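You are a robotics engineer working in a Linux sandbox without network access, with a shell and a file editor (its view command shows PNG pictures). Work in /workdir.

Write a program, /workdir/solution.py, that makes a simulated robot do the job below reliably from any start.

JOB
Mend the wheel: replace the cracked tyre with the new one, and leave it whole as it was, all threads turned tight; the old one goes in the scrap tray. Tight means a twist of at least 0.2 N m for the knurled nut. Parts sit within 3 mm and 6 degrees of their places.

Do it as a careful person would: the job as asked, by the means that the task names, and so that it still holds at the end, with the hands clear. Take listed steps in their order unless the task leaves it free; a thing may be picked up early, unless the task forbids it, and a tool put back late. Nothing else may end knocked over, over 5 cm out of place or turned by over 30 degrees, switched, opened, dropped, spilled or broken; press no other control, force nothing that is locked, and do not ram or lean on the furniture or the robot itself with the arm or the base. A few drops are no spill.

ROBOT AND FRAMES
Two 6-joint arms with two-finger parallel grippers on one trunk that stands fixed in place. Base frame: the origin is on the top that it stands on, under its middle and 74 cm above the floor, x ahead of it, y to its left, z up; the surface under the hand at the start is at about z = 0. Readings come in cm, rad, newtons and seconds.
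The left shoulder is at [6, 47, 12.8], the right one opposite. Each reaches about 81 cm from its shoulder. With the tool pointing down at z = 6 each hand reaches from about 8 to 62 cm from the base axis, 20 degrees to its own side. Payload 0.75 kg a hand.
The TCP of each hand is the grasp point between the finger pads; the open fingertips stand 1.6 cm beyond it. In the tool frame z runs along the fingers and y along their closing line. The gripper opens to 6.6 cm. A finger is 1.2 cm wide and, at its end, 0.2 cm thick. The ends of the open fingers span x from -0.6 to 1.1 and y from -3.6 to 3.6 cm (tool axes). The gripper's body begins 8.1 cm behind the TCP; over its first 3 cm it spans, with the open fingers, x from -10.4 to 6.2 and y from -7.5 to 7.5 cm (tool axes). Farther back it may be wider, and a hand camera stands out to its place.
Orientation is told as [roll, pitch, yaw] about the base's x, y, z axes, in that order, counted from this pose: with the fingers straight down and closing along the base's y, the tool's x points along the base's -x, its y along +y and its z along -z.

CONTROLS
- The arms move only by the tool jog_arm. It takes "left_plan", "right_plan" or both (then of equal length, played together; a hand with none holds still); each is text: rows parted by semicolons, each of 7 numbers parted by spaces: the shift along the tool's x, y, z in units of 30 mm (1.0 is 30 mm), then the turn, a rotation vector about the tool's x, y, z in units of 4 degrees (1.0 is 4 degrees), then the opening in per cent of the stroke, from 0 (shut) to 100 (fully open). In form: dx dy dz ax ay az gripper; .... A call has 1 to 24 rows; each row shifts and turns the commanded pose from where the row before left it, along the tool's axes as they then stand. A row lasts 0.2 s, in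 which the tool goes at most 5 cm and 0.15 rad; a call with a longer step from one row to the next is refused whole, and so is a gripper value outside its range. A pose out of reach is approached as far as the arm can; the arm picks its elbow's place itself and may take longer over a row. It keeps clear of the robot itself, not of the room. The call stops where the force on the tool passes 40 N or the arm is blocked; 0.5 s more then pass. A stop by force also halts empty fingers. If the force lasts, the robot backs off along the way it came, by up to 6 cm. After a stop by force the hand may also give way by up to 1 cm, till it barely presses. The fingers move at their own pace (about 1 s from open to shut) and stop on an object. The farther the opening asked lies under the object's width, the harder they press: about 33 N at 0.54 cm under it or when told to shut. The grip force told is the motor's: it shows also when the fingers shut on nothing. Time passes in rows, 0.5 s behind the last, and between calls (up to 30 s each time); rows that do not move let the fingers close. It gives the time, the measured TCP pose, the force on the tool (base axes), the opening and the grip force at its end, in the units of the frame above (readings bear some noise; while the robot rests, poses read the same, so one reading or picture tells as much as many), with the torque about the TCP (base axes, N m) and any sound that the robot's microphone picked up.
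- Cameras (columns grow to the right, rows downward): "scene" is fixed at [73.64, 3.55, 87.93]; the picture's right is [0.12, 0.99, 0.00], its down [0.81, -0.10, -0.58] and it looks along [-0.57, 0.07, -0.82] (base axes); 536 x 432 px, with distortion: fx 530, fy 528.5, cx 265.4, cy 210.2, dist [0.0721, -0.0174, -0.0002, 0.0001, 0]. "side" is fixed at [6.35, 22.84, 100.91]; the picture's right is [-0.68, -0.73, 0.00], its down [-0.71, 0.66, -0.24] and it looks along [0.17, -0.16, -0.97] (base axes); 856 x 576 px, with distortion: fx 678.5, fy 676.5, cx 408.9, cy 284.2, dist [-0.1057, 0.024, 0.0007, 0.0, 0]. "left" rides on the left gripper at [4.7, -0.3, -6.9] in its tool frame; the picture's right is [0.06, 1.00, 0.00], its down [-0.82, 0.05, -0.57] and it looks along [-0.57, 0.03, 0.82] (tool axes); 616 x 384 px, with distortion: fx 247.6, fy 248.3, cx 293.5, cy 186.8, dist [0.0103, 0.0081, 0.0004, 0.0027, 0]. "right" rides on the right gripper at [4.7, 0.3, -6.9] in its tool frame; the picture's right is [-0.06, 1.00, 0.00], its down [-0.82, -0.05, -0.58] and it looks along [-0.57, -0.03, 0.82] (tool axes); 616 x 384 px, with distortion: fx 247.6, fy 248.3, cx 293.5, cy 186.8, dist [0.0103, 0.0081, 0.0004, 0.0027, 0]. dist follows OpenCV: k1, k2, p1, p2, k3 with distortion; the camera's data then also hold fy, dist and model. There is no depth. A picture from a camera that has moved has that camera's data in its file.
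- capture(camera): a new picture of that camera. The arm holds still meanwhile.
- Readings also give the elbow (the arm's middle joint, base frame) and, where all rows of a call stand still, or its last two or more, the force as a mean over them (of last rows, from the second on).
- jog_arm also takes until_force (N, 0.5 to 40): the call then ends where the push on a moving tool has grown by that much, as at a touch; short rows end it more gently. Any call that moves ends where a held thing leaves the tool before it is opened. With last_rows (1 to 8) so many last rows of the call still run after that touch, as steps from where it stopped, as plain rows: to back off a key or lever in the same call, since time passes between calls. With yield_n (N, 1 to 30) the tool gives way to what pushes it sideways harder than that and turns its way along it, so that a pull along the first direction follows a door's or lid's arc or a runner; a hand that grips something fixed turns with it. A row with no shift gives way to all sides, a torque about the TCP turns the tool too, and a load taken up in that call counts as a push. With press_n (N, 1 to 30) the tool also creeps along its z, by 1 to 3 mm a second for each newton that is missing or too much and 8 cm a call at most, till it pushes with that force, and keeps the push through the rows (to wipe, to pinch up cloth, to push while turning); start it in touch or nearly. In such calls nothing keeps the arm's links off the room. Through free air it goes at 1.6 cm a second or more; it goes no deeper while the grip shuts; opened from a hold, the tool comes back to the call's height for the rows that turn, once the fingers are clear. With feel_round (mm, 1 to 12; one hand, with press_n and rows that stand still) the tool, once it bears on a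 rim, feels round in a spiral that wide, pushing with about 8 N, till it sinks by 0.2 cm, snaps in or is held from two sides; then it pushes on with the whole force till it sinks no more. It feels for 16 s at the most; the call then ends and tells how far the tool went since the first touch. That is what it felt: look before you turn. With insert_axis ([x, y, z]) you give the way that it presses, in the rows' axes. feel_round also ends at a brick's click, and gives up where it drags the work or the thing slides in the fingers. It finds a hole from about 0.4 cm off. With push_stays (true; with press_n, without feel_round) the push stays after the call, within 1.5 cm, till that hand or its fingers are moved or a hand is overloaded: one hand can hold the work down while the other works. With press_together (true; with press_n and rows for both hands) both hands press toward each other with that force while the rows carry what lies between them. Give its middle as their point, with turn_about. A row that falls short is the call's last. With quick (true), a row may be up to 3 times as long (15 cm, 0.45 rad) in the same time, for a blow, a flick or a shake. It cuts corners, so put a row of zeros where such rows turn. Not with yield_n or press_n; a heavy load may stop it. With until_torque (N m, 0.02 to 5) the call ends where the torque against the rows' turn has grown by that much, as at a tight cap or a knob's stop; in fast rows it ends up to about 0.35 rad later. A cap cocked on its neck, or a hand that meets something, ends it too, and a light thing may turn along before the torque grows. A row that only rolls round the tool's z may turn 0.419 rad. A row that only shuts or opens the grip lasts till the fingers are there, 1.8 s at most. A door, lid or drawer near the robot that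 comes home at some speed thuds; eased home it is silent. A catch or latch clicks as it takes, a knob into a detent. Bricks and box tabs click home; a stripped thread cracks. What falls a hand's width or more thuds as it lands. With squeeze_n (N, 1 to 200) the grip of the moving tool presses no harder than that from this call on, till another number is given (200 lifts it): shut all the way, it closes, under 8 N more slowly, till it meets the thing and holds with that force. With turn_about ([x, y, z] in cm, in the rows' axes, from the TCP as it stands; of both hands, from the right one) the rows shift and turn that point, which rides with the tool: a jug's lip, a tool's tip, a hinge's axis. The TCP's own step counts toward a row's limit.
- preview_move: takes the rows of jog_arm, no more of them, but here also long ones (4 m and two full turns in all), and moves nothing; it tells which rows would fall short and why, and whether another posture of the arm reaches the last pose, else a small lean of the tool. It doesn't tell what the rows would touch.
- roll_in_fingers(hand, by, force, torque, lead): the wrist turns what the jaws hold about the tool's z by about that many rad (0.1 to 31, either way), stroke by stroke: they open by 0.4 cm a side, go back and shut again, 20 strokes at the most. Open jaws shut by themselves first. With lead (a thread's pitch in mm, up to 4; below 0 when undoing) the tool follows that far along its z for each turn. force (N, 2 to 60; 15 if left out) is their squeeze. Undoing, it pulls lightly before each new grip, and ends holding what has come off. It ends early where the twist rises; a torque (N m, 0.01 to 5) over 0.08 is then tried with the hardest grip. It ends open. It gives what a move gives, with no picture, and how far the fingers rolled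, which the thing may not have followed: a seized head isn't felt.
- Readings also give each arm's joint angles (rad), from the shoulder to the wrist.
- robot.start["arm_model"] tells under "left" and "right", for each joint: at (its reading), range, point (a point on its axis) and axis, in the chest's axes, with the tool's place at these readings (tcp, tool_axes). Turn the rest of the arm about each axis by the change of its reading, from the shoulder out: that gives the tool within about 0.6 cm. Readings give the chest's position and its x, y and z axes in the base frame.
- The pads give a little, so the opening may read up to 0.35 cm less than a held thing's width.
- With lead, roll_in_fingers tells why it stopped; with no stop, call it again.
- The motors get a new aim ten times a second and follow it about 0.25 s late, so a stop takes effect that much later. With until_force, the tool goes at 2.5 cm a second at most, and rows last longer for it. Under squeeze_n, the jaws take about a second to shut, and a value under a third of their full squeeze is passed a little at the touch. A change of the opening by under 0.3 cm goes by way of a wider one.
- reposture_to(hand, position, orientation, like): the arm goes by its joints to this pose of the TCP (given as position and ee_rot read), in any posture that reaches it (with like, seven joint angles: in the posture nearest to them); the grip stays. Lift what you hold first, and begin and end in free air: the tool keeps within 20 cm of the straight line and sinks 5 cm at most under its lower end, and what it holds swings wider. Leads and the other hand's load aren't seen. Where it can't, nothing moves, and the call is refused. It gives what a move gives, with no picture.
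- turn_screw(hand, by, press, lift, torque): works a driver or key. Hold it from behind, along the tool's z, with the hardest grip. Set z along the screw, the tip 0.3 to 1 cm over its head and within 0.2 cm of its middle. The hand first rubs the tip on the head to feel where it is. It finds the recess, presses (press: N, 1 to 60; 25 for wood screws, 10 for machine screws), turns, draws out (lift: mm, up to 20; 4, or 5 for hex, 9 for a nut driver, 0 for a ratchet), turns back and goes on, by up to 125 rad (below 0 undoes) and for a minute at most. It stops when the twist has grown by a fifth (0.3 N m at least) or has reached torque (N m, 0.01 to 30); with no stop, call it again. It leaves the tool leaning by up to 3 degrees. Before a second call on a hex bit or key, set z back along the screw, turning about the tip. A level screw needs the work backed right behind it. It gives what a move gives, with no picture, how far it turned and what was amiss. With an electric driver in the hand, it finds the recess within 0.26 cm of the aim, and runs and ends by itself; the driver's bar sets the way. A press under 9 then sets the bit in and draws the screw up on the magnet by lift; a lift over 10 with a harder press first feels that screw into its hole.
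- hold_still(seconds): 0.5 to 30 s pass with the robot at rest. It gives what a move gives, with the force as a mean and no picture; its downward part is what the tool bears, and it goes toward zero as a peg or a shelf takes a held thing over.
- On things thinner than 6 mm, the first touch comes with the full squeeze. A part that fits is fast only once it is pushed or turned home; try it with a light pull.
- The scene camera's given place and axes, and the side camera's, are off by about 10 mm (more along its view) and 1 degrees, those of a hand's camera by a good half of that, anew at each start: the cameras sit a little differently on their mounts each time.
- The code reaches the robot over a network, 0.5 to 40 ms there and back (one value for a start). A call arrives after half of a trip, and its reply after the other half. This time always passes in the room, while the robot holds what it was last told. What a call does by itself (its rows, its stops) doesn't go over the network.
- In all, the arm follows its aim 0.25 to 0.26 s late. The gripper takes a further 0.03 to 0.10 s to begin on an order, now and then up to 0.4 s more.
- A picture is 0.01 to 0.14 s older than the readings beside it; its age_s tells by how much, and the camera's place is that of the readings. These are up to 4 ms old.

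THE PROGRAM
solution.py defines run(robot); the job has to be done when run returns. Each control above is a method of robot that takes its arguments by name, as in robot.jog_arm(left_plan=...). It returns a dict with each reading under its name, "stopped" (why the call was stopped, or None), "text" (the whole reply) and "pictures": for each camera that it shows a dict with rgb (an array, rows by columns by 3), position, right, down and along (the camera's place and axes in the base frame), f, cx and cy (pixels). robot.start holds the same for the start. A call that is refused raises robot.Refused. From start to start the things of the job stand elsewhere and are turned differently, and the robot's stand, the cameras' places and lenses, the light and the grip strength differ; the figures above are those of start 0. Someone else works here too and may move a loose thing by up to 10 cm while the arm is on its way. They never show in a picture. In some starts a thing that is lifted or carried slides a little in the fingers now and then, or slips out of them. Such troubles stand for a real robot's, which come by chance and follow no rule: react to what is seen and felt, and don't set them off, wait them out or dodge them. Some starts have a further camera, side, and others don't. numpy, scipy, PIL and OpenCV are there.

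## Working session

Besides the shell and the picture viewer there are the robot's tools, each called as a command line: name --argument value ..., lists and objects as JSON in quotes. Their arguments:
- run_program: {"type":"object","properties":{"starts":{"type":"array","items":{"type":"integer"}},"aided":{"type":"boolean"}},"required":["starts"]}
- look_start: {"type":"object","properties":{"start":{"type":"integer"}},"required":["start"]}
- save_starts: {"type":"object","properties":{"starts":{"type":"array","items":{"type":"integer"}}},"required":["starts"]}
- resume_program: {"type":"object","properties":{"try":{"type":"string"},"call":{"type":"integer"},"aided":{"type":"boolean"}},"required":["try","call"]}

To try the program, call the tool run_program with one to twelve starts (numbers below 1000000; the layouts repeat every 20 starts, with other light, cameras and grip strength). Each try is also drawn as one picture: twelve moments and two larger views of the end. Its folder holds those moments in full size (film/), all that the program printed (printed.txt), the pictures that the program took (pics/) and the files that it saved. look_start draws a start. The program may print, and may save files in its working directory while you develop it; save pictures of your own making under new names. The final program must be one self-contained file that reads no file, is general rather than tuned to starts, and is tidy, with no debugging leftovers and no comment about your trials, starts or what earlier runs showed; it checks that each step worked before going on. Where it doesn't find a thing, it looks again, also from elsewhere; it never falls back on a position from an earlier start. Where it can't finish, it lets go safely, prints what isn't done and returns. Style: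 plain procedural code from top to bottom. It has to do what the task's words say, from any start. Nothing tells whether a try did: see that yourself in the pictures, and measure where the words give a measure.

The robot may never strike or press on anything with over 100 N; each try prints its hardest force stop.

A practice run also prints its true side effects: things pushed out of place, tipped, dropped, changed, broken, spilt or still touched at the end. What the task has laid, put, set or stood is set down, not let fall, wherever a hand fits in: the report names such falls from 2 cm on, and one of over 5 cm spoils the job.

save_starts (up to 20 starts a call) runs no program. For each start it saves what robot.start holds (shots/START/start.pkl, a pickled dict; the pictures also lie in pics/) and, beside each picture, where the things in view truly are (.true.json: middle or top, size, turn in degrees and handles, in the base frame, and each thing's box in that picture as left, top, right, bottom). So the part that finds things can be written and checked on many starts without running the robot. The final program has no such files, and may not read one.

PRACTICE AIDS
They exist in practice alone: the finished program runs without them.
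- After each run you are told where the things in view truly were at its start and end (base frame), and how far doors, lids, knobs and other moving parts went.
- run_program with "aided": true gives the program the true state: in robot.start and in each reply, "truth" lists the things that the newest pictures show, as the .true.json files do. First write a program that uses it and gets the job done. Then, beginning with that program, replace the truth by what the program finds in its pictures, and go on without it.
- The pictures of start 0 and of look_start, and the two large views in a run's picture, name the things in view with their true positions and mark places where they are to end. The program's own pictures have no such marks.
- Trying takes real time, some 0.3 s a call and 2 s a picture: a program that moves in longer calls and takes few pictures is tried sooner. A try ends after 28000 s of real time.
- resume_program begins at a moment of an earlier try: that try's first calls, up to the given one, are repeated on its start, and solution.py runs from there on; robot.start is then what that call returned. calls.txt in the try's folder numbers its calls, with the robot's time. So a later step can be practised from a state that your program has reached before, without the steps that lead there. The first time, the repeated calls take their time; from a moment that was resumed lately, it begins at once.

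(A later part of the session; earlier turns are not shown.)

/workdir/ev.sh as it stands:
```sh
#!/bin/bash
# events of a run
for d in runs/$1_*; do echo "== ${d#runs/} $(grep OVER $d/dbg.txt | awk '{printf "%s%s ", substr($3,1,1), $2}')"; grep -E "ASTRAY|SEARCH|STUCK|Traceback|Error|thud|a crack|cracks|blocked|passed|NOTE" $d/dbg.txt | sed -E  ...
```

```bash
cd /workdir && cat src/j_look.py src/k_handle.py
```

```text
# ---------------------------------------------------------------- looking with the hands

def sight_wheel(job, arm, first=False):
    """Corrects the arm's model by where the plate and its nuts appear. Gives the picture, or None."""
    pic = picture(job, arm)
    for nut in job.nuts:
        if nut.held is not None:
            body = np.vstack([circle(z * UP, r, 16)[0] for z, r in ((0, COLLAR_RADIUS), (1.6, 1.35), (2.7, 1.35))])
            hide(pic, apply(inv(arm.mount) @ nut.held, body))
    outline = wheel_outline([k for k, nut in enumerate(job.nuts) if nut.fitted])
    if first:
        guesses = [flat(p, bearing(job.wheel[:3, 0]) + angle) @ shift(z=z)
                   for _, p in find_plates(pic, PLATE_SEAT, place_of(job.wheel), 10)[:1]
                   for angle in (0, 0.08, -0.08) for z in (0, 0.7, -0.7)]
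        fit = best_fit(pic, outline, guesses or [job.wheel], [1.5, 1.5, 1.5, 0.08, 0.08, 0.08], (12, 8, 5, 3, 2, 2))
    else:
        fit = best_fit(pic, outline, [job.wheel], [0.4, 0.4, 0.4, 0.02, 0.02, 0.02], (10, 6, 3, 2, 2))
    T = job.wheel @ inv(fit.pose) @ true_pose(arm)
    say('   wheel', fit.hits, '%.2f' % fit.share, dg(difference(T, true_pose(arm))))  #D
    if fit.share < 0.55 or fit.hits < 40:
        return None
    learn(arm, T, [0.05, 0.05, 0.05, 0.003, 0.003, 0.003])
    pic["pose"] = true_pose(arm) @ arm.mount
    return pic


def see_stud(job, nut, yaw):
    """Where the stud stands that the held nut is to go on. The nut is held aside so as not to hide it."""
    arm, place = nut.arm, place_of(nut.home)
    guesses = [shift(x, y) @ nut.home for x in (0, 0.15, -0.15) for y in (0, 0.15, -0.15)]
    for aside in (0.7, 1.3):
        move(job, arm, held_at(nut, place + aside * heading(yaw) + (STUD_TOP + 2.6) * UP, yaw) @ inv(nut.held))
        pic = sight_wheel(job, arm)
        if pic is not None:
            fit = best_fit(pic, stud_outline, guesses, [0.2, 0.2, 0.001, 0.001, 0.001, 0.001], (4, 3, 2, 2))
            say('   stud', fit.hits, '%.2f' % fit.share, place_of(fit.pose) - place)  #D
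            if fit.share > 0.55 and fit.hits > 15 and norm(place_of(fit.pose) - place) < 0.35:
                return place_of(fit.pose)
    return place


def fit_part(pic, part, guesses, spread, reaches=(10, 6, 3, 2, 2)):
    """The best fit of the part's outline; it counts for nothing if little of it shows, or in the wrong colour."""
    fit = best_fit(pic, part.kind.outline, guesses, spread, reaches)
    coloured, shown = colour_at(pic, part.kind.colour, apply(fit.pose, part.kind.skin))
    if fit.hits < 28 or coloured.sum() < 0.6 * shown.sum():
        fit.share = 0
    return fit


def see_near(pic, part, guess):
    """Takes the part's pose from the picture if it lies about at the guess."""
    tilting = 0.025 if part.kind is NUT or tilt_of(guess) < 0.06 else 0.07
    fit = fit_part(pic, part, [guess], [0.3, 0.3, 0.3, tilting, tilting, 0.1])
    say('   see', part.name, fit.hits, '%.2f' % fit.share, fit.pose[:3, 3], 'tilt %.1f' % np.degrees(tilt_of(fit.pose)))  #D
    if fit.share > 0.55:
        part.pose = fit.pose
    return fit.share > 0.55


def fit_nut(pic, nut, p):
    """Fits a nut that shows over the point p of a level surface: on its foot, its head or its side."""
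    eye, guesses = pic["pose"][:3, 3], []
    ray = p + KNURL_MIDDLE * UP - eye
    sides = [(tilt, yaw) for tilt in (1.26, np.pi / 2) for yaw in np.arange(10) * np.pi / 5]
    for tilt, yaw in [(0, 0), (np.pi, 0)] + sides:
        pose = flat(p + foot_height(tilt) * UP, yaw) @ frame(turn([0, tilt, 0]))
        middle = apply(pose, 1.9 * UP)
        guesses.append(shift(*eye + ray * (middle - eye)[2] / ray[2] - middle) @ pose)
    return fit_part(pic, nut, guesses, [0.4, 0.4, 0.2, 0.025, 0.025, 0.3], (8, 5, 3, 2, 2))


def fit_disc(pic, part, p):
    """Fits the plate or a tyre that shows about at p: flat on the table, or else at any height and tilt."""
    yaw = bearing(part.pose[:3, 0])
    if part.kind is PLATE:
        yaw += wrapped(stud_bearing(pic, p * [1, 1, 0], p[2] + PLATE_THICKNESS) - yaw, 2 * np.pi / 3)
    fit = fit_part(pic, part, [flat(p, yaw)], [0.3, 0.3, 0.3, 0.025, 0.025, 0.1])
    if p[2] == 0 and fit.share > 0.7:
        return fit
    tilts = [np.zeros(3)] + [0.35 * heading(angle) for angle in np.arange(6) * np.pi / 3]
    guesses = [frame(turn(tilt) @ turn(yaw * UP), p) for tilt in tilts]
    return fit_part(pic, part, guesses, [1.5, 1.5, 1.5, 0.2, 0.2, 0.2], (25, 15, 10, 6, 3, 2, 2))


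def see_loose(job, pic, part, centre, within):
    """Looks for the part, however it lies on the table or on the wheel, within this distance of a place."""
    twins = [apply(other.pose, other.kind.skin).mean(0) for other in job.parts
             if other is not part and other.kind is part.kind]
    best = None
    for level in (0, NUT_SEAT) if part.kind is NUT else (0, 3, 6, 9):
        for _, p in part.kind.find(pic, level, centre, within)[:6 if part.kind is NUT else 2]:
            if on_map(job.headroom, p) < 0 or level > 0 and part.kind is NUT and norm(p - place_of(job.wheel)) > 7:
                continue
            fit = (fit_nut if part.kind is NUT else fit_disc)(pic, part, p + level * UP)
            middle = apply(fit.pose, part.kind.skin).mean(0)
            say('     cand', level, '%.2f' % _, p, fit.hits, '%.2f' % fit.share, fit.pose[:3, 3], 'tilt %.1f' % np.degrees(tilt_of(fit.pose)))  #D
            if fit.share > (best.share if best else 0.6) and all(norm(middle - twin) > 2 for twin in twins):
                best = fit
        if best and best.share > 0.75:
            break
    if best:
        part.pose = best.pose
        say('   found', part.name, best.hits, '%.2f' % best.share, best.pose[:3, 3], 'tilt %.1f' % np.degrees(tilt_of(best.pose)))  #D
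    return best is not None


def see_held(job, part):
    """Measures how the part lies in the fingers. False if it is not there."""
    arm = part.arm
    if abs(arm.gap - part.kind.width) > 0.5:
        say('   gap', arm.gap, true_things(job))  #D
        return False
    pic = picture(job, arm)
    pic["pose"] = arm.mount
    slides = [shift(z=0.6) @ frame(turn([0, angle, 0])) @ shift(z=z - 0.6)
              for z in (0, 0.4, 0.8, -0.4) for angle in (0, 0.15, -0.15, 0.35, -0.35)]
    for guesses in ([part.held], [slide @ part.held for slide in slides]):
        fit = best_fit(pic, part.kind.outline, guesses, [0.4, 0.4, 0.4, 0.12, 0.12, 0.1], (10, 6, 3, 2, 2))
        say('   held', part.name, fit.hits, '%.2f' % fit.share, dg(difference(fit.pose, part.held)), 'tilt %.1f' % (180 - np.degrees(tilt_of(fit.pose))))  #D
        if fit.share > 0.6:
            break
    if fit.share > 0.45 and fit.hits > 20:
        part.held = fit.pose
    return True


def see_tray(job, arm):
    """Takes the tray's pose from a picture if that shows enough of its edges."""
    pic = picture(job, arm)
    grey = cv2.erode(colours(pic)["grey"].astype("u1"), np.ones((5, 5)))
    pic["hidden"] |= cv2.dilate(grey, np.ones((11, 11)))
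    places = [place_of(job.tray)] + [p for _, p in find_trays(pic, place_of(job.tray), 14)[:1]]
    guesses = [flat(p, bearing(job.tray[:3, 0]) + angle) for p in places for angle in (0, 0.3, -0.3)]
    fit = best_fit(pic, tray_outline, guesses, [2, 2, 0.2, 0.01, 0.01, 0.3], (30, 20, 10, 5, 3, 2))
    say('   tray', fit.hits, '%.2f' % fit.share, dg(untwist(fit.pose)), np.sqrt(np.diag(inv(fit.info[:2, :2] + 1e-6 * np.eye(2)))))  #D
    if fit.share < 0.5 or np.linalg.eigvalsh(fit.info[:2, :2])[0] < 100:
        return False
    job.tray = flat(place_of(fit.pose), bearing(fit.pose[:3, 0]))
    return True


def viewpoints(job, arm, place):
    """Poses of the hand from which its camera looks at a place on the table and all round it."""
    poses = []
    for back, roll in ((3, 0), (3, 1.3), (3, -1.3), (12, 0), (-6, 0), (10, 1.3), (10, -1.3), (3, 2.5), (3, -2.5)):
        yaw = outward(arm, place) + roll
        T = hand_pose(place - back * heading(yaw) + 20 * UP, yaw)
        if reach_to_spare(arm, T) > -3 and norm(place_of(T) - foot_of(arm)) > SHORTEST_REACH \
                and abs(roll_of(arm, T)) < 2.8 and norm(place_of(T)) > MAST_CLEARANCE \
                and on_map(job.headroom, T[:3, 3]) > 3:
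            poses.append(T)
    return poses


def sweep(job, first, place):
    """Takes the hands to one viewpoint after another: round this place, then all over the table."""
    stops = [(first, place, 9), (next(arm for arm in job.arms.values() if arm is not first), place, 3)]
    others = [(arm, foot_of(arm) + out * heading(angle * arm.side), 2) for arm in job.arms.values()
              for out in (28, 48) for angle in (0.2, -0.3, -0.8, -1.3, -1.7)]
    for arm, place, count in stops + sorted(others, key=lambda stop: norm(stop[1] - place) + 30 * (stop[0] is not first)):
        for T in viewpoints(job, arm, place)[:count]:
            rise(job, use(job, arm), TRAVEL_HEIGHT)
            arm.opening = 6.6
            travel(job, arm, T)
            yield arm, place


def search(job, part):
    """Finds a part that is not where it was thought to be."""
    say('   SEARCH', part.name, true_things(job))  #D
    for arm, place in sweep(job, part.arm, place_of(part.pose)):
        if see_loose(job, picture(job, arm), part, place, 30):
            part.fitted = seated(part, part.pose, part.home, 1.1)
            return
    raise Stuck(f"the {part.name} is nowhere to be seen")


def seated(part, pose, goal, high=0.55, aside=0.8):
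    miss = pose[:3, 3] - goal[:3, 3]
    return bool(norm(miss[:2]) < aside and abs(miss[2]) < high and tilt_of(pose) * part.kind.radius < 0.55)


def check_place(job, part, goal, high=0.55, aside=0.8):
    """Takes the open hand up and makes sure that the part lies where it was put."""
    rise(job, part.arm, 15)
    if not see_near(picture(job, part.arm), part, part.pose):
        search(job, part)
    if not seated(part, part.pose, goal, high, aside):
        say('   NOTE not in place', part.name, part.pose[:3, 3], goal[:3, 3])  #D
        raise Astray


def find_tray(job):
    if not any(see_tray(job, arm) for arm, _ in sweep(job, job.old_tyre.arm, place_of(job.tray))):
        raise Stuck("the tray is not to be seen")


# ---------------------------------------------------------------- taking and setting down

def close_on(job, part):
    """Shuts the fingers on the part. False, with the fingers open again, if it is not between them."""
    arm = part.arm
    held = inv(true_pose(arm)) @ part.pose
    set_fingers(job, arm, 0, squeeze_n=200)
    part.held = held
    if not see_held(job, part):
        let_go(job, part)
    return part.held is not None


def let_go(job, part, opening=None):
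    part.pose, part.held = held_pose(part), None
    open_fingers(job, part.arm, opening or part.kind.opening)


def held_pose(part):
    return true_pose(part.arm) @ part.held


def height_of(part):
    return held_pose(part)[2, 3]


def keep_hold(job, part):
    if not see_held(job, part):
        raise Astray


def keep_straight(job, part):
    """Sets the part down, to be taken anew, if it lies askew in the fingers."""
    if tilt_of(part.held) < np.pi - 0.25:
        say('   NOTE askew', part.name, 180 - np.degrees(tilt_of(part.held)))  #D
        park(job, part)
        raise Astray


def grips(part):
    """Poses of the hand that take the part as it lies, each with how much speaks against it."""
    tilt, options = tilt_of(part.pose), []
    turns = np.radians(np.arange(0, 360, 15))
    if tilt < 1:
        lying = frame(aligning(UP, part.pose[:3, 2]), part.pose[:3, 3])
        for angle in turns:
            yaw = bearing(part.pose[:3, 0]) + part.grip_yaw + angle
            for side in (1, -1) if part.kind.grip[1] else (1,):
                against = 2 * abs(wrapped(angle)) * (part.kind is PLATE) + 4 * (side != part.grip_side)
                options.append((lying @ grip_pose(part, np.zeros(3), yaw, side), against))
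    if part.kind is NUT:
        floor = part.pose[2, 3] - foot_height(tilt)
        for yaw in bearing(part.pose[:3, 2]) + (turns[::12] if np.sin(tilt) > 0.5 else turns[::2]):
            for lean in np.radians([0, 20, 35, -20, -35, -45]):
                T = hand_pose(apply(part.pose, KNURL_MIDDLE * UP), yaw, lean) @ shift(-0.3, 0, -0.9)
                T = shift(z=max(0, floor + 0.3 - apply(T, FINGER)[:, 2].min())) @ T
                options.append((T, 3 + 25 * np.arccos(np.clip(-T[:3, 2] @ part.pose[:3, 2], -1, 1))))
    return options


def choose_grip(job, part, failed):
    """The best pose in which to take the part. If need be, it gives the part to the other arm."""
    options = [(ease(job, arm, part, T), against + 30 * (arm is not part.arm), arm, T)
               for T, against in grips(part) for arm in job.arms.values()]
    options = [(easy - against - 6 * sum(alike(T, other, 2, 0.3) for other in failed), arm, T)
               for easy, against, arm, T in options if easy >= 0]
    if not options:
        raise Stuck(f"the {part.name} lies where no hand can take it")
    _, part.arm, T = max(options, key=lambda option: option[0])
    say('   grip', part.arm.name, T[:3, 3], 'yaw %.0f lean %.0f' % (np.degrees(yaw_of(T)), 180 - np.degrees(tilt_of(T))), '%.1f' % _)  #D
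    return T


def try_to_take(job, part, failed):
    """One go at taking a loose part, looking at it again at each stage."""
    planned = choose_grip(job, part, failed)
    arm = use(job, part.arm)
    rise(job, arm, TRAVEL_HEIGHT)
    arm.opening = part.kind.opening
    travel(job, arm, hand_pose(place_of(planned) + max(TRAVEL_HEIGHT, planned[2, 3] + 8) * UP, yaw_of(planned)))
    if not see_loose(job, picture(job, arm), part, place_of(part.pose), 12):
        return search(job, part)
    hand = choose_grip(job, part, failed)
    if part.arm is not arm:
        return False
    grip = inv(part.pose) @ hand
    travel(job, arm, hand @ shift(z=-4))
    if not see_near(picture(job, arm), part, part.pose):
        return False
    failed.append(hand)
    settle(job, arm, part.pose @ grip @ shift(z=-3.5), 0.3, 3)
    move(job, arm, part.pose @ grip, 0.5, until_force=10)
    if not see_near(picture(job, arm), part, part.pose) or not alike(part.pose @ grip, true_pose(arm), 0.9, 0.2):
        return False
    settle(job, arm, part.pose @ grip, 0.1, 4)
    return close_on(job, part)


def held_at(part, p, yaw, tilt=0.0):
    """The pose of the held part at p, upright or tilted, when the hand is turned to this yaw."""
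    swing = np.arctan2(part.held[0, 2], -part.held[2, 2])
    tilt = -np.copysign(tilt, swing)
    R = hand_pose(p, yaw, swing + tilt)[:3, :3] @ part.held[:3, :3]
    axis = np.cos(tilt) * UP + np.sin(tilt) * heading(yaw)
    return frame(aligning(R[:, 2], axis) @ R, p + foot_height(tilt) * UP)


def easiest(job, part, p):
    """The pose at p in which the held part is best set down: upright, if the hand can lean that far."""
    for tilt in np.radians([0, 14, 72, 90, 105, 180] if part.kind is NUT else [0]):
        poses = [held_at(part, p, yaw, tilt) for yaw in np.radians(np.arange(0, 360, 15))]
        eases = [ease(job, part.arm, part, pose @ inv(part.held)) for pose in poses]
        if max(eases) >= 0:
            return poses[np.argmax(eases)]
    return None


def carry(job, part, goal):
    """Brings the held part to this pose."""
    for _ in range(3):
        arrived = travel(job, part.arm, goal @ inv(part.held))
        keep_hold(job, part)
        if arrived:
            return
    raise Stuck(f"something is in the way of the {part.name}")


def bear_down(job, part, goal, press):
    """Lowers the held part by short steps till it presses that hard. Tells how far over the goal it rests."""
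    arm = part.arm
    for z in np.arange(height_of(part) - 0.3, goal[2, 3] - 0.9, -0.3):
        move(job, arm, at_height(goal, z) @ inv(part.held), touching=True)
        if arm.force[2] > press:
            break
    over = height_of(part) - goal[2, 3]
    move(job, arm, shift(z=-0.1) @ true_pose(arm), touching=True)
    return over


def slip_on(job, part, goal, edge, attempt, press):
    """Lowers the held part past an edge into its place and lets go. False if it lands on the edge."""
    arm = part.arm
    goal = shift(*0.06 * np.sqrt(max(attempt - 2, 0)) * heading(2.4 * attempt)) @ goal
    settle(job, arm, at_height(goal, edge + 0.6) @ inv(part.held), 0.06, 6)
    above = true_pose(arm)[2, 3]
    over = bear_down(job, part, goal, press)
    say('   OVER %.2f' % over, part.name, attempt)  #D
    keep_hold(job, part)
    if over < 0.35 and seated(part, held_pose(part), goal):
        let_go(job, part)
        return True
    rise(job, arm, above + 1)
    keep_straight(job, part)
    return False


def park(job, part):
    """Sets the held part down on its spot on the table."""
    arm = part.arm
    for _ in range(4):
        goal = easiest(job, part, part.spots[-1]) if part.spots else None
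        if goal is not None:
            carry(job, part, shift(z=4) @ goal)
            goal = held_at(part, part.spots[-1], yaw_of(true_pose(arm)), tilt_of(goal))
            move(job, arm, shift(z=1) @ goal @ inv(part.held))
            if bear_down(job, part, goal, 6) < 0.7:
                let_go(job, part)
                move(job, arm, true_pose(arm) @ shift(z=-4.5))
                if not see_loose(job, picture(job, arm), part, place_of(part.pose), 5):
                    search(job, part)
                return
        if not choose_spot(job, part, [arm]):
            break
    raise Stuck(f"there is no place for the {part.name}")
```

```bash
cd /workdir && cat src/l_steps.py src/dbg.py
```

```text
# ---------------------------------------------------------------- finding the way about

def make_part(name, kind, home):
    return SimpleNamespace(name=name, kind=kind, home=home, pose=home, fitted=True, held=None, arm=None,
                           spots=[], grip_yaw=0.0, grip_side=1)


def scene_picture(job):
    pic = job.robot.capture(camera="scene")["pictures"]["scene"]
    DEBUG(job, "picture", dict(arm=None, pic=pic))  #D
    return dict(pic, pose=camera_pose(pic))


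def look_for(job, pics, name, find):
    """The place, and the picture, of the best thing that find(picture) gives. The hands look too if need be."""
    lookouts = [(arm, inward) for inward in (1.0, 0.5, 1.5, 0.0) for arm in job.arms.values()]
    while True:
        found = [(score, p, pic) for pic in pics for score, p in find(pic)[:1] if score > 0.45]
        if found:
            return max(found, key=lambda item: item[0])[1:]
        if not lookouts:
            raise Stuck(f"the {name} is nowhere to be seen")
        say('   NOTE look again', name)  #D
        arm, inward = lookouts.pop(0)
        rest(job, use(job, arm), inward)
        pic = picture(job, arm)
        pics += [{"pose": camera_pose(pic), **pic}, scene_picture(job)]


def measure_mount(job, arm):
    """Measures the camera's place on the hand. Gives a picture with the fingers open."""
    for inward in (0.35, 0.9, 0.0):
        rest(job, arm, inward)
        pics = []
        for opening in (2.6, 4.5, 6.6):
            set_fingers(job, arm, opening)
            pics.append(picture(job, arm))
        mount, share = fit_mount(pics, inv(arm.read) @ camera_pose(pics[-1]))
        say('mount', dg(untwist(mount)), share)  #D
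        if share > 0.7:
            arm.mount = mount
            hide_fingers(pics[-1], mount)
            return pics[-1]
    raise Stuck(f"the {arm.name} camera does not show its fingers")


def get_to_know(job, arm):
    """Measures where the hand and its camera truly are, by the wheel. Gives the pictures taken."""
    pic, taken_at = measure_mount(job, use(job, arm)), arm.q
    wheel, views = place_of(job.wheel), []
    for back, z, roll in ((7, 18, 0), (4, 16, 0), (7, 19, 0.5), (6, 18, -0.5), (9, 21, 0)):
        yaw = outward(arm, wheel) + roll
        travel(job, arm, hand_pose(wheel - back * heading(yaw) + z * UP, yaw))
        views += filter(None, [sight_wheel(job, arm, first=not views)])
        if len(views) == 2:
            return views + [dict(pic, pose=true_pose(arm, taken_at) @ arm.mount)]
    raise Stuck(f"the {arm.name} hand does not see the wheel")


def survey(job):
    for arm in job.arms.values():
        rest(job, arm)
    first = job.robot.start["pictures"]["scene"]
    pics = [dict(first, pose=camera_pose(first)), scene_picture(job)]
    wheel, pic = look_for(job, pics, "wheel", lambda pic: find_plates(pic, PLATE_SEAT, [25, 0], 25))
    guess = flat(wheel, stud_bearing(pic, wheel, NUT_SEAT + 2))
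    pose = best_fit(pic, wheel_outline([0, 1, 2]), [guess], [0.5, 0.5, 0.01, 0.001, 0.001, 0.1], (4, 3, 2, 2)).pose
    job.wheel = flat(place_of(pose), bearing(pose[:3, 0]))
    job.nuts = [make_part("nut", NUT, job.wheel @ shift(*stud + NUT_SEAT * UP)) for stud in STUDS]
    job.plate = make_part("plate", PLATE, job.wheel @ shift(z=PLATE_SEAT))
    job.old_tyre = make_part("cracked tyre", OLD_TYRE, job.wheel @ shift(z=TYRE_SEAT))
    job.new_tyre = make_part("new tyre", NEW_TYRE, job.old_tyre.home)
    job.parts = job.nuts + [job.plate, job.old_tyre, job.new_tyre]
    views = [pic for arm in job.arms.values() for pic in get_to_know(job, arm)]
    tyre = look_for(job, pics, "new tyre", lambda pic: find_new_tyres(pic, 0, wheel, 45))[0]
    tray = look_for(job, pics, "tray", lambda pic: find_trays(pic, wheel, 45))[0]
    job.new_tyre.pose, job.new_tyre.fitted, job.tray = flat(tyre), False, flat(tray, bearing(job.wheel[:3, 0]))
    job.new_tyre.arm, job.old_tyre.arm = (min(job.arms.values(), key=lambda arm: norm(p - foot_of(arm)))
                                          for p in (tyre, tray))
    map_table(job, pics + views)
    for part in [job.plate] + job.nuts:
        if not choose_spot(job, part, job.arms.values()):
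            raise Stuck(f"there is no place for the {part.name}")
        say('spot', part.name, part.arm.name, part.spots)  #D


# ---------------------------------------------------------------- the nuts

STROKE, TIGHT, TIGHT_ENOUGH = 2.75, 0.38, 0.28


def twist_felt(job, arm):
    return job.reply[arm.name + "_ft_torque"][2]


def regrip(job, nut, roll):
    """Takes the open fingers round the nut on its stud, to this roll of the wrist."""
    arm = nut.arm
    arm.opening = NUT.opening
    wind(job, arm, roll)
    settle(job, arm, grip_pose(nut, place_of(nut.home) + nut.pose[2, 3] * UP, yaw_of(true_pose(arm))), 0.15, 5)


def turn_nut(job, nut, roll, **options):
    """Shuts the fingers on the nut and turns it, to this roll of the wrist. Tells how many turns it went up."""
    arm = nut.arm
    arm.opening = 0
    turns = wind(job, arm, roll, **options) / (2 * np.pi)
    if abs(arm.gap - NUT.width) > 0.4:
        raise Astray
    nut.pose = at_height(nut.pose, np.clip(nut.pose[2, 3] + turns * PITCH, NUT_SEAT, THREAD_TOP))
    return turns


def unscrew(job, nut, turns):
    for stroke in range(int(turns * 1.5) + 2):
        regrip(job, nut, -STROKE)
        turns -= turn_nut(job, nut, np.clip(2 * np.pi * turns - STROKE, 0, STROKE), squeeze_n=12 if stroke else 200)
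        if turns < 0.03:
            return
    raise Stuck("a nut does not turn")


def take_nut_off(job, nut):
    arm = nut.arm
    travel(job, arm, grip_pose(nut, nut.home[:3, 3] + 3 * UP, outward(arm, nut.home[:3, 3])))
    sight_wheel(job, arm)
    for turns in (6.3, 2, 2, 3):
        unscrew(job, nut, turns)
        if close_on(job, nut):
            move(job, arm, shift(z=1.8) @ true_pose(arm), 0.4, until_force=12)
            keep_hold(job, nut)
            if height_of(nut) > STUD_TOP:
                return
            let_go(job, nut)
            nut.pose = at_height(nut.home, THREAD_TOP)
    raise Stuck("a nut does not come off")


def run_down(job, nut):
    """Turns the nut clockwise until it meets the plate. Tells the twist of free running, or None if it never does."""
    arm, turns, running = nut.arm, 0, []
    for stroke in range(12):
        regrip(job, nut, STROKE)
        if stroke < 2:
            set_fingers(job, arm, 0, squeeze_n=15)
            move(job, arm, shift(z=-0.25) @ true_pose(arm), touching=True)
        turns -= turn_nut(job, nut, -STROKE, squeeze_n=15 if stroke < 2 else 200, until_torque=0.15)
        say('   turned %.2f' % turns, [t[1:] for t in true_things(job, 'nut') if t[1][2] > 5])  #D
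        if job.reply["stopped"] and turns > 5:
            return np.median(running)
        running.append(twist_felt(job, arm))
    return None


def tighten(job, nut, running):
    """Turns the nut on in small steps, to well over the twist asked for. Tells the most that it bore."""
    arm, felt = nut.arm, []
    regrip(job, nut, 1.5)
    set_fingers(job, arm, 0, squeeze_n=200)
    while len(felt) < 40 and sum(twist > 0.2 for twist in felt) < 12 and max(felt, default=0) < TIGHT:
        turn_nut(job, nut, wrist_roll(arm) - (0.06 if felt and felt[-1] > 0.1 else 0.1))
        first = twist_felt(job, arm)
        if first - running > 0.25:
            call(job, "hold_still", seconds=0.5)
        felt.append((first + twist_felt(job, arm)) / 2 - running)
    say('   TIGHT', np.array(felt), running, [t[1:] for t in true_things(job, 'nut') if t[1][2] > 5])  #D
    return max(felt)


def screw_nut_on(job, nut):
    arm, place = nut.arm, place_of(nut.home)
    yaw = outward(arm, place)
    keep_straight(job, nut)
    carry(job, nut, held_at(nut, place + (STUD_TOP + 2.8) * UP, yaw))
    checkpoint(job, 'nut_over%d' % sum(n.fitted for n in job.nuts))  #D
    if not any(slip_on(job, nut, held_at(nut, see_stud(job, nut, yaw) + THREAD_TOP * UP, yaw), STUD_TOP, attempt, 6.5)
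               for attempt in range(16)):
        raise Stuck("a nut does not go on its stud")
    nut.pose = at_height(nut.home, THREAD_TOP)
    running = run_down(job, nut)
    if running is None or not any(tighten(job, nut, running) > TIGHT_ENOUGH for _ in range(3)):
        say('   NOTE not tight')  #D
        raise Astray
    open_fingers(job, arm, NUT.opening)
    check_place(job, nut, nut.home)


# ---------------------------------------------------------------- the plate

def lift_plate_off(job, plate):
    arm, centre, turned = plate.arm, plate.home[:3, 3], bearing(job.wheel[:3, 0])
    plate.grip_yaw = min(np.radians([60, 180, 300]), key=lambda a: abs(wrapped(a + turned - outward(arm, centre))))
    hand = grip_pose(plate, centre, turned + plate.grip_yaw)
    for _ in range(3):
        travel(job, arm, shift(z=3) @ hand)
        sight_wheel(job, arm)
        move(job, arm, hand, 0.5, until_force=10)
        settle(job, arm, hand, 0.08, 5)
        plate.pose = plate.home
        if close_on(job, plate):
            move(job, arm, shift(z=3) @ true_pose(arm), 0.3, until_force=20)
            keep_hold(job, plate)
            if height_of(plate) > STUD_TOP:
                return
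            bear_down(job, plate, plate.home, 10)
            let_go(job, plate)
    raise Stuck("the plate does not come off")


def put_plate_on(job, plate):
    keep_straight(job, plate)
    goal = next(pose for pose in (plate.home @ flat([0, 0, 0], angle) for angle in np.radians([0, 120, 240]))
                if abs(roll_of(plate.arm, pose @ inv(plate.held))) < 2.6)
    carry(job, plate, at_height(goal, STUD_TOP + 1.5))
    checkpoint(job, 'plate_over')  #D
    if not any(slip_on(job, plate, goal, STUD_TOP, attempt, 8) for attempt in range(16)):
        raise Stuck("the plate does not go on")
    check_place(job, plate, goal)


# ---------------------------------------------------------------- the tyres

def hub_grips(job, tyre):
    """Yaws and sides, best first, at which the tyre's arm holds it on the hub with a finger between two spokes."""
    def worth(grip):
        T = grip_pose(tyre, tyre.home[:3, 3], *grip)
        mast = norm(apply(T, BODY)[:, :2], axis=1).min() - MAST_RADIUS
        return min(reach_to_spare(tyre.arm, at_height(T, TRAVEL_HEIGHT)), 4) + min(mast, 4) - abs(roll_of(tyre.arm, T))
    gaps = bearing(job.wheel[:3, 0]) + np.radians([60, 180, 300])
    return sorted(((gap - side * np.pi / 2, side) for gap in gaps for side in (1, -1)), key=worth, reverse=True)


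def draw_off(job, tyre):
    """Lifts the held tyre off the hub, giving way to the side whenever it begins to bind."""
    arm = tyre.arm
    goal, sag = true_pose(arm), 0.15 * heading(outward(arm, tyre.home[:3, 3]))
    sideways = np.cross(UP, place_of(tyre.home) - place_of(goal)) / tyre.kind.grip[1]
    for _ in range(12):
        move(job, arm, shift(*sag) @ at_height(goal, true_pose(arm)[2, 3] + 1.0), 0.3, until_force=15)
        sag = np.zeros(3)
        if abs(twist_felt(job, arm)) > 0.1:
            say('   NOTE binds', twist_felt(job, arm))  #D
            goal = shift(*0.08 * np.sign(twist_felt(job, arm)) * sideways) @ goal
            move(job, arm, at_height(goal, true_pose(arm)[2, 3] - 0.1))
        elif height_of(tyre) > PLATE_SEAT + 0.2:
            break
    keep_hold(job, tyre)
    return height_of(tyre) > PLATE_SEAT - 0.2


def pull_tyre_off(job, tyre):
    arm = tyre.arm
    for ahead in (0, 0.1, -0.1, 0.2, 0, 0.1):
        hand = grip_pose(tyre, tyre.home[:3, 3], *hub_grips(job, tyre)[0]) @ shift(x=-ahead)
        travel(job, arm, shift(z=4) @ hand)
        settle(job, arm, shift(z=3.5) @ hand, 0.2, 3)
        move(job, arm, hand, 0.5, until_force=10)
        settle(job, arm, hand, 0.08, 6)
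        tyre.pose = tyre.home
        if close_on(job, tyre):
            if draw_off(job, tyre):
                return
            say('   NOTE jam')  #D
            move(job, arm, hand, 0.3, until_force=15)
            let_go(job, tyre)
    raise Stuck(f"the {tyre.name} does not come off")


def put_in_tray(job, tyre):
    arm = tyre.arm
    for _ in range(4):
        place = place_of(job.tray)
        goal = easiest(job, tyre, place + TRAY_FLOOR * UP)
        if goal is None:
            raise Stuck("the tray is out of reach")
        carry(job, tyre, shift(z=TRAY_HEIGHT + 1) @ goal)
        see_tray(job, arm)
        if norm(place_of(job.tray) - place) < 1:
            goal = held_at(tyre, place_of(job.tray) + TRAY_FLOOR * UP, yaw_of(true_pose(arm)))
            settle(job, arm, shift(z=TRAY_HEIGHT + 0.5) @ goal @ inv(tyre.held), 0.3, 3)
            over = bear_down(job, tyre, goal, 7)
            keep_hold(job, tyre)
            if over < 0.8 and seated(tyre, held_pose(tyre), goal, 1):
                let_go(job, tyre, 3.4)
                return check_place(job, tyre, goal, 1, 2)
            break
    say('   NOTE tray missed')  #D
    park(job, tyre)
    find_tray(job)
    raise Astray


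def put_tyre_on(job, tyre):
    keep_straight(job, tyre)
    yaw = next(yaw for yaw, side in hub_grips(job, tyre) if side * tyre.held[1, 3] < 0)
    carry(job, tyre, held_at(tyre, place_of(job.wheel) + (STUD_TOP + 1) * UP, yaw))
    if not any(slip_on(job, tyre, held_at(tyre, tyre.home[:3, 3], yaw), PLATE_SEAT, attempt, 12)
               for attempt in range(16)):
        raise Stuck("the new tyre does not go on")
    check_place(job, tyre, tyre.home)


# ---------------------------------------------------------------- the job

def take(job, part):
    """Takes the part from its place on the wheel, or from wherever else it lies."""
    failed = []
    for _ in range(8):
        if part.fitted:
            rise(job, use(job, part.arm), TRAVEL_HEIGHT)
            part.arm.opening = part.kind.opening
            take_off = take_nut_off if part.kind is NUT else lift_plate_off if part.kind is PLATE else pull_tyre_off
            take_off(job, part)
            part.fitted = False
            return
        if try_to_take(job, part, failed):
            return
    raise Stuck(f"the {part.name} could not be picked up")


def bring(job, part, put):
    """Takes the part and puts it in its next place, and begins anew whenever it goes astray."""
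    for _ in range(8):
        try:
            take(job, part)
            return put(job, part)
        except Astray:
            say('   ASTRAY', part.name, true_things(job))  #D
            if part.held is not None:
                let_go(job, part)
            open_fingers(job, part.arm, part.kind.opening)
            checkpoint(job, 'drop%d' % _N[0])  #D
            search(job, part)
    raise Stuck(f"the {part.name} keeps going astray")


def mount_part(job, part, put):
    bring(job, part, put)
    part.pose, part.fitted = part.home, True


def take_nuts_off(job):
    for nut in sorted(job.nuts, key=lambda nut: nut.arm is job.plate.arm):
        if nut.fitted:  #D
         bring(job, nut, park)
        checkpoint(job, 'off%d' % sum(not n.fitted for n in job.nuts))  #D


def take_plate_off(job):
    bring(job, job.plate, park)


def scrap_old_tyre(job):
    find_tray(job)
    bring(job, job.old_tyre, put_in_tray)


def fit_new_tyre(job):
    job.new_tyre.grip_side = hub_grips(job, job.new_tyre)[0][1]
    mount_part(job, job.new_tyre, put_tyre_on)


def fit_plate(job):
    mount_part(job, job.plate, put_plate_on)


def fit_nuts(job):
    for nut in sorted(job.nuts, key=lambda nut: nut.arm is not job.plate.arm):
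        if not nut.fitted:  #D
         mount_part(job, nut, screw_nut_on)


def stand_down(job):
    """Sets down what is still held, opens the fingers and takes the hand away."""
    for part in job.parts:
        with suppress(Stuck, Astray, job.robot.Refused):
            if part.held is not None:
                park(job, part)
        with suppress(Stuck, Astray, job.robot.Refused):
            if part.held is not None:
                bear_down(job, part, at_height(held_pose(part), 0), 7)
        part.held = None
    if job.working is not None:
        with suppress(Stuck, job.robot.Refused):
            open_fingers(job, job.working, max(job.working.opening, job.working.gap + 1.6))
            rest(job, job.working)


STEPS = [("find the parts", survey), ("take the nuts off", take_nuts_off), ("take the plate off", take_plate_off),
         ("scrap the cracked tyre", scrap_old_tyre), ("fit the new tyre", fit_new_tyre),
         ("fit the plate", fit_plate), ("fit and tighten the nuts", fit_nuts)]


def run(robot):
    job = load_state(robot, RESUME[0]) if RESUME else None  #D
    if not RESUME:  #D
     arms = {name: make_arm(robot.start, name) for name in ("left", "right")}
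     job = SimpleNamespace(robot=robot, arms=arms, working=None, parts=[])
    for done, (name, step) in enumerate(STEPS):
        if RESUME and done < RESUME[1]: continue  #D
        try:
            say('=====', name)  #D
            step(job)
            checkpoint(job, 'step%d' % (done + 1))  #D
        except (Stuck, robot.Refused) as trouble:
            say('STUCK', trouble, true_things(job))  #D
            stand_down(job)
            print(f"Stopped: {trouble}. Not done: {', '.join(name for name, _ in STEPS[done:])}.")
            return
        except Exception:  #D
            import traceback; say(traceback.format_exc()); return  #D
    stand_down(job)
    print("The wheel is mended.")


import pickle, os, sys, copy, time
np.set_printoptions(precision=2, suppress=True, linewidth=200)
_F = [None]
PICS = []
def say(*a):
    if _F[0] is None: _F[0] = open('dbg.txt', 'w')
    print(*a, file=_F[0], flush=True)
def dg(v): return np.r_[v[:3], np.degrees(v[3:])]
_N = [0]
KINDS = ('NUT', 'PLATE', 'NEW_TYRE', 'OLD_TYRE')
def DEBUG(job, control, a):
    _N[0] += 1
    if control == 'picture':
        pic = {k: v for k, v in a['pic'].items() if k not in ('layers', 'hidden', 'colours')}
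        arm = a['arm']
        rec = dict(n=_N[0], pic=pic, tag=getattr(job, 'tag', ''))
        if arm is not None: rec.update(h=arm.name, q=arm.q, mount=arm.mount, true=true_pose(arm))
        os.makedirs('pk', exist_ok=True); pickle.dump(rec, open('pk/%04d.pkl' % _N[0], 'wb'))
        say('#%d picture' % _N[0], arm.name if arm else '')
        return
    r = job.reply
    h = a.get('hand') or ('left' if 'left_plan' in a else 'right' if 'right_plan' in a else getattr(job, 'lasth', 'left'))
    job.lasth = h
    arm = job.arms[h]; T = true_pose(arm)
    opts = {k: v for k, v in a.items() if not k.endswith('_plan') and k != 'hand'}
    extra = [l for l in r['text'].split('\n') if not l.startswith(('clock', 'left_', 'right_', 'chest', 'left joints', 'right joints'))]
    say('#%d t=%.1f %s %s' % (_N[0], r['clock'], control[:4], h[0]), T[:3, 3], 'yaw %.1f' % np.degrees(bearing(-T[:3, 0])), 'lean', np.degrees(T[:2, 2]).round(1), 'F', arm.force, 'T', r[h + '_ft_torque'], 'gap', arm.gap, arm.grip_force, opts or '', ' | '.join(l for l in extra if not l.startswith(('stops so far', 'hardest press'))))
def save_state(job, name):
    job.calls = _N[0]
    d = {k: v for k, v in vars(job).items() if k not in ('robot', 'reply')}
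    class P(pickle.Pickler):
        def persistent_id(self, o):
            for k in KINDS:
                if o is globals()[k]: return k
    with open(name + '.pkl', 'wb') as f: P(f).dump(d)
    say('STATE', name, 'after call', _N[0])
def load_state(robot, path):
    class U(pickle.Unpickler):
        def persistent_load(self, k): return globals()[k]
    job = SimpleNamespace(**U(open('/workdir/runs/' + path + '.pkl', 'rb')).load()); job.robot = robot
    _N[0] = job.calls
    for p in job.parts: p.grip_side = getattr(p, 'grip_side', 1)
    for a in job.arms.values(): a.lag = getattr(a, 'lag', np.zeros(6))
    call(job, 'hold_still', seconds=0.5)
    for a in job.arms.values(): a.aim = getattr(a, 'aim', a.q)
    return job
def true_things(job, name=None):
    if not job.robot.start.get('truth'): return ''
    t = job.robot.capture(camera='scene').get('truth') or []; _N[0] += 1
    return [(x['name'][:9], x.get('centre'), x.get('yaw'), x.get('tilt')) for x in t if 'centre' in x and (name is None or name in x['name'])]
RESUME = None
def checkpoint(job, name): save_state(job, name)
```

run_program --starts '[9,16,20,2]' --aided true

```text
start 9: the program ran to its end; ended at 941 s after 593 calls; force stops 0; side effects: none; picture: runs/033_start9/film.png
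truly, at the start (base frame, cm): new tyre middle [28.9, -23.2, 1.5], turned 142.0 degrees; clamp plate middle [26.5, 0.5, 9.9], turned -90.0 degrees; knurled nut middle [30.5, 0.5, 10.7], turned -90.0 degrees; knurled nut middle [24.5, 4.0, 10.7], turned -90.0 degrees; knurled nut middle [24.5, -3.0, 10.7], turned -90.0 degrees; cracked tyre middle [26.5, 0.5, 7.3], turned -90.0 degrees; scrap top [29.0, 28.5, 0.4], turned -90.0 degrees; scrap tray middle [29.0, 28.5, 1.5], turned -90.0 degrees; leaflet middle [55.6, 3.1, 13.3], turned -100.0 degrees
truly, at the end (base frame, cm): new tyre middle [26.6, 0.5, 7.3], turned 171.0 degrees; clamp plate middle [26.6, 0.5, 9.9], turned -90.0 degrees; knurled nut middle [30.5, 0.5, 10.7], turned 71.0 degrees; knurled nut middle [24.5, 4.0, 10.7], turned 42.0 degrees; knurled nut middle [24.5, -3.0, 10.7], turned 33.0 degrees; cracked tyre middle [28.9, 28.5, 1.9], turned -45.0 degrees; scrap top [29.0, 28.5, 0.4], turned -90.0 degrees; scrap tray middle [29.0, 28.5, 1.5], turned -90.0 degrees; leaflet middle [55.6, 3.1, 13.3], turned -100.0 degrees
The wheel is mended.

start 16: the program ran to its end; ended at 867 s after 527 calls; force stops 0; side effects: none; picture: runs/033_start16/film.png
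truly, at the start (base frame, cm): new tyre middle [10.8, -16.6, 1.5], turned 90.0 degrees; clamp plate middle [21.5, 0.5, 9.9], turned -90.0 degrees; knurled nut middle [25.5, 0.5, 10.7], turned -90.0 degrees; knurled nut middle [19.5, 4.0, 10.7], turned -90.0 degrees; knurled nut middle [19.5, -3.0, 10.7], turned -90.0 degrees; cracked tyre middle [21.5, 0.5, 7.3], turned -90.0 degrees; scrap top [24.0, 28.5, 0.4], turned -90.0 degrees; leaflet middle [48.8, -8.5, 13.3], turned -102.0 degrees; scrap tray middle [24.0, 28.5, 1.5], turned -90.0 degrees
truly, at the end (base frame, cm): new tyre middle [21.4, 0.6, 7.3], turned 44.0 degrees; clamp plate middle [21.5, 0.4, 9.9], turned -90.0 degrees; knurled nut middle [25.5, 0.5, 10.7], turned 50.0 degrees; knurled nut middle [19.5, 4.0, 10.7], turned 71.0 degrees; knurled nut middle [19.5, -3.0, 10.7], turned 46.0 degrees; cracked tyre middle [24.1, 28.5, 1.9], turned -107.0 degrees; scrap top [24.1, 28.5, 0.4], turned -90.0 degrees; scrap tray middle [24.1, 28.5, 1.5], turned -90.0 degrees; leaflet middle [48.8, -8.5, 13.3], turned -102.0 degrees
The wheel is mended.

start 20: the program ran to its end; ended at 977 s after 639 calls; force stops 0; side effects: none; picture: runs/033_start20/film.png
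truly, at the start (base frame, cm): new tyre middle [27.8, -15.2, 1.5], turned -81.0 degrees; clamp plate middle [31.5, 5.5, 9.9], turned -90.0 degrees; knurled nut middle [35.5, 5.5, 10.7], turned -90.0 degrees; knurled nut middle [29.5, 9.0, 10.7], turned -90.0 degrees; knurled nut middle [29.5, 2.0, 10.7], turned -90.0 degrees; cracked tyre middle [31.5, 5.5, 7.3], turned -90.0 degrees; scrap top [34.0, 33.5, 0.4], turned -90.0 degrees; scrap tray middle [34.0, 33.5, 1.5], turned -90.0 degrees; leaflet middle [56.7, 11.2, 13.3], turned -90.0 degrees
truly, at the end (base frame, cm): new tyre middle [31.5, 5.6, 7.3], turned -94.0 degrees; clamp plate middle [31.5, 5.4, 9.9], turned -90.0 degrees; knurled nut middle [35.5, 5.5, 10.7], turned 7.0 degrees; knurled nut middle [29.5, 9.0, 10.7], turned 89.0 degrees; knurled nut middle [29.5, 2.0, 10.7], turned 51.0 degrees; cracked tyre middle [34.2, 33.4, 1.9], turned -92.0 degrees; scrap top [34.0, 33.5, 0.4], turned -90.0 degrees; scrap tray middle [34.0, 33.5, 1.5], turned -90.0 degrees; leaflet middle [56.7, 11.2, 13.3], turned -90.0 degrees; induction plate middle [26.5, -80.0, 14.3], turned -90.0 degrees
The wheel is mended.

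start 2: the program ran to its end; ended at 707 s after 485 calls; force stops 0; side effects: none; picture: runs/033_start2/film.png
truly, at the start (base frame, cm): new tyre middle [13.5, -21.6, 1.5], turned -149.0 degrees; clamp plate middle [21.5, 0.5, 9.9], turned -90.0 degrees; knurled nut middle [25.5, 0.5, 10.7], turned -90.0 degrees; knurled nut middle [19.5, 4.0, 10.7], turned -90.0 degrees; knurled nut middle [19.5, -3.0, 10.7], turned -90.0 degrees; cracked tyre middle [21.5, 0.5, 7.3], turned -90.0 degrees; scrap top [24.0, 28.5, 0.4], turned -90.0 degrees; leaflet middle [51.9, -5.9, 13.3], turned -74.0 degrees; scrap tray middle [24.0, 28.5, 1.5], turned -90.0 degrees
truly, at the end (base frame, cm): new tyre middle [21.4, 0.6, 7.3], turned -152.0 degrees; clamp plate middle [37.3, -41.4, 1.1], turned -179.0 degrees; knurled nut middle [28.8, -22.6, 1.4], turned 70.0 degrees; knurled nut middle [42.0, 32.2, 1.4], turned 134.0 degrees; knurled nut middle [31.9, -29.3, 1.4], turned 38.0 degrees; cracked tyre middle [24.0, 28.3, 1.9], turned -45.0 degrees; scrap top [24.0, 28.5, 0.4], turned -90.0 degrees; scrap tray middle [24.0, 28.5, 1.5], turned -90.0 degrees; leaflet middle [51.9, -5.9, 13.3], turned -74.0 degrees
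Stopped: the plate does not go on. Not done: fit the plate, fit and tighten the nuts.
```

```bash
cd /workdir; ./ev.sh 033 220; grep -n "=====\|STATE" runs/033_start2/dbg.txt
```

```text
== 033_start16 n-0.07 p0.00 n0.10 n0.07 n0.08 
== 033_start2 n-0.08 p1.81 p1.81 p1.81 p1.81 p1.82 p1.81 p1.82 p1.82 p1.83 p1.81 p1.83 p1.81 p1.82 p1.80 p1.82 p1.80 
STUCK the plate does not go on 
== 033_start20 n-0.17 p-0.01 n0.14 n0.63 n0.59 n0.64 n0.61 n0.61 n0.64 n0.11 n0.10 
   NOTE askew nut 14.363245741273943
   ASTRAY nut 
   SEARCH nut 
== 033_start9 n-0.09 p-0.01 n0.20 n0.07 n0.16 
   SEARCH nut 
1:===== find the parts
38:STATE step1 after call 26
39:===== take the nuts off
92:STATE off1 after call 68
159:STATE off2 after call 125
212:STATE off3 after call 168
213:STATE step2 after call 168
214:===== take the plate off
248:STATE step3 after call 194
249:===== scrap the cracked tyre
298:STATE step4 after call 235
299:===== fit the new tyre
352:STATE step5 after call 276
353:===== fit the plate
393:STATE plate_over after call 300
```

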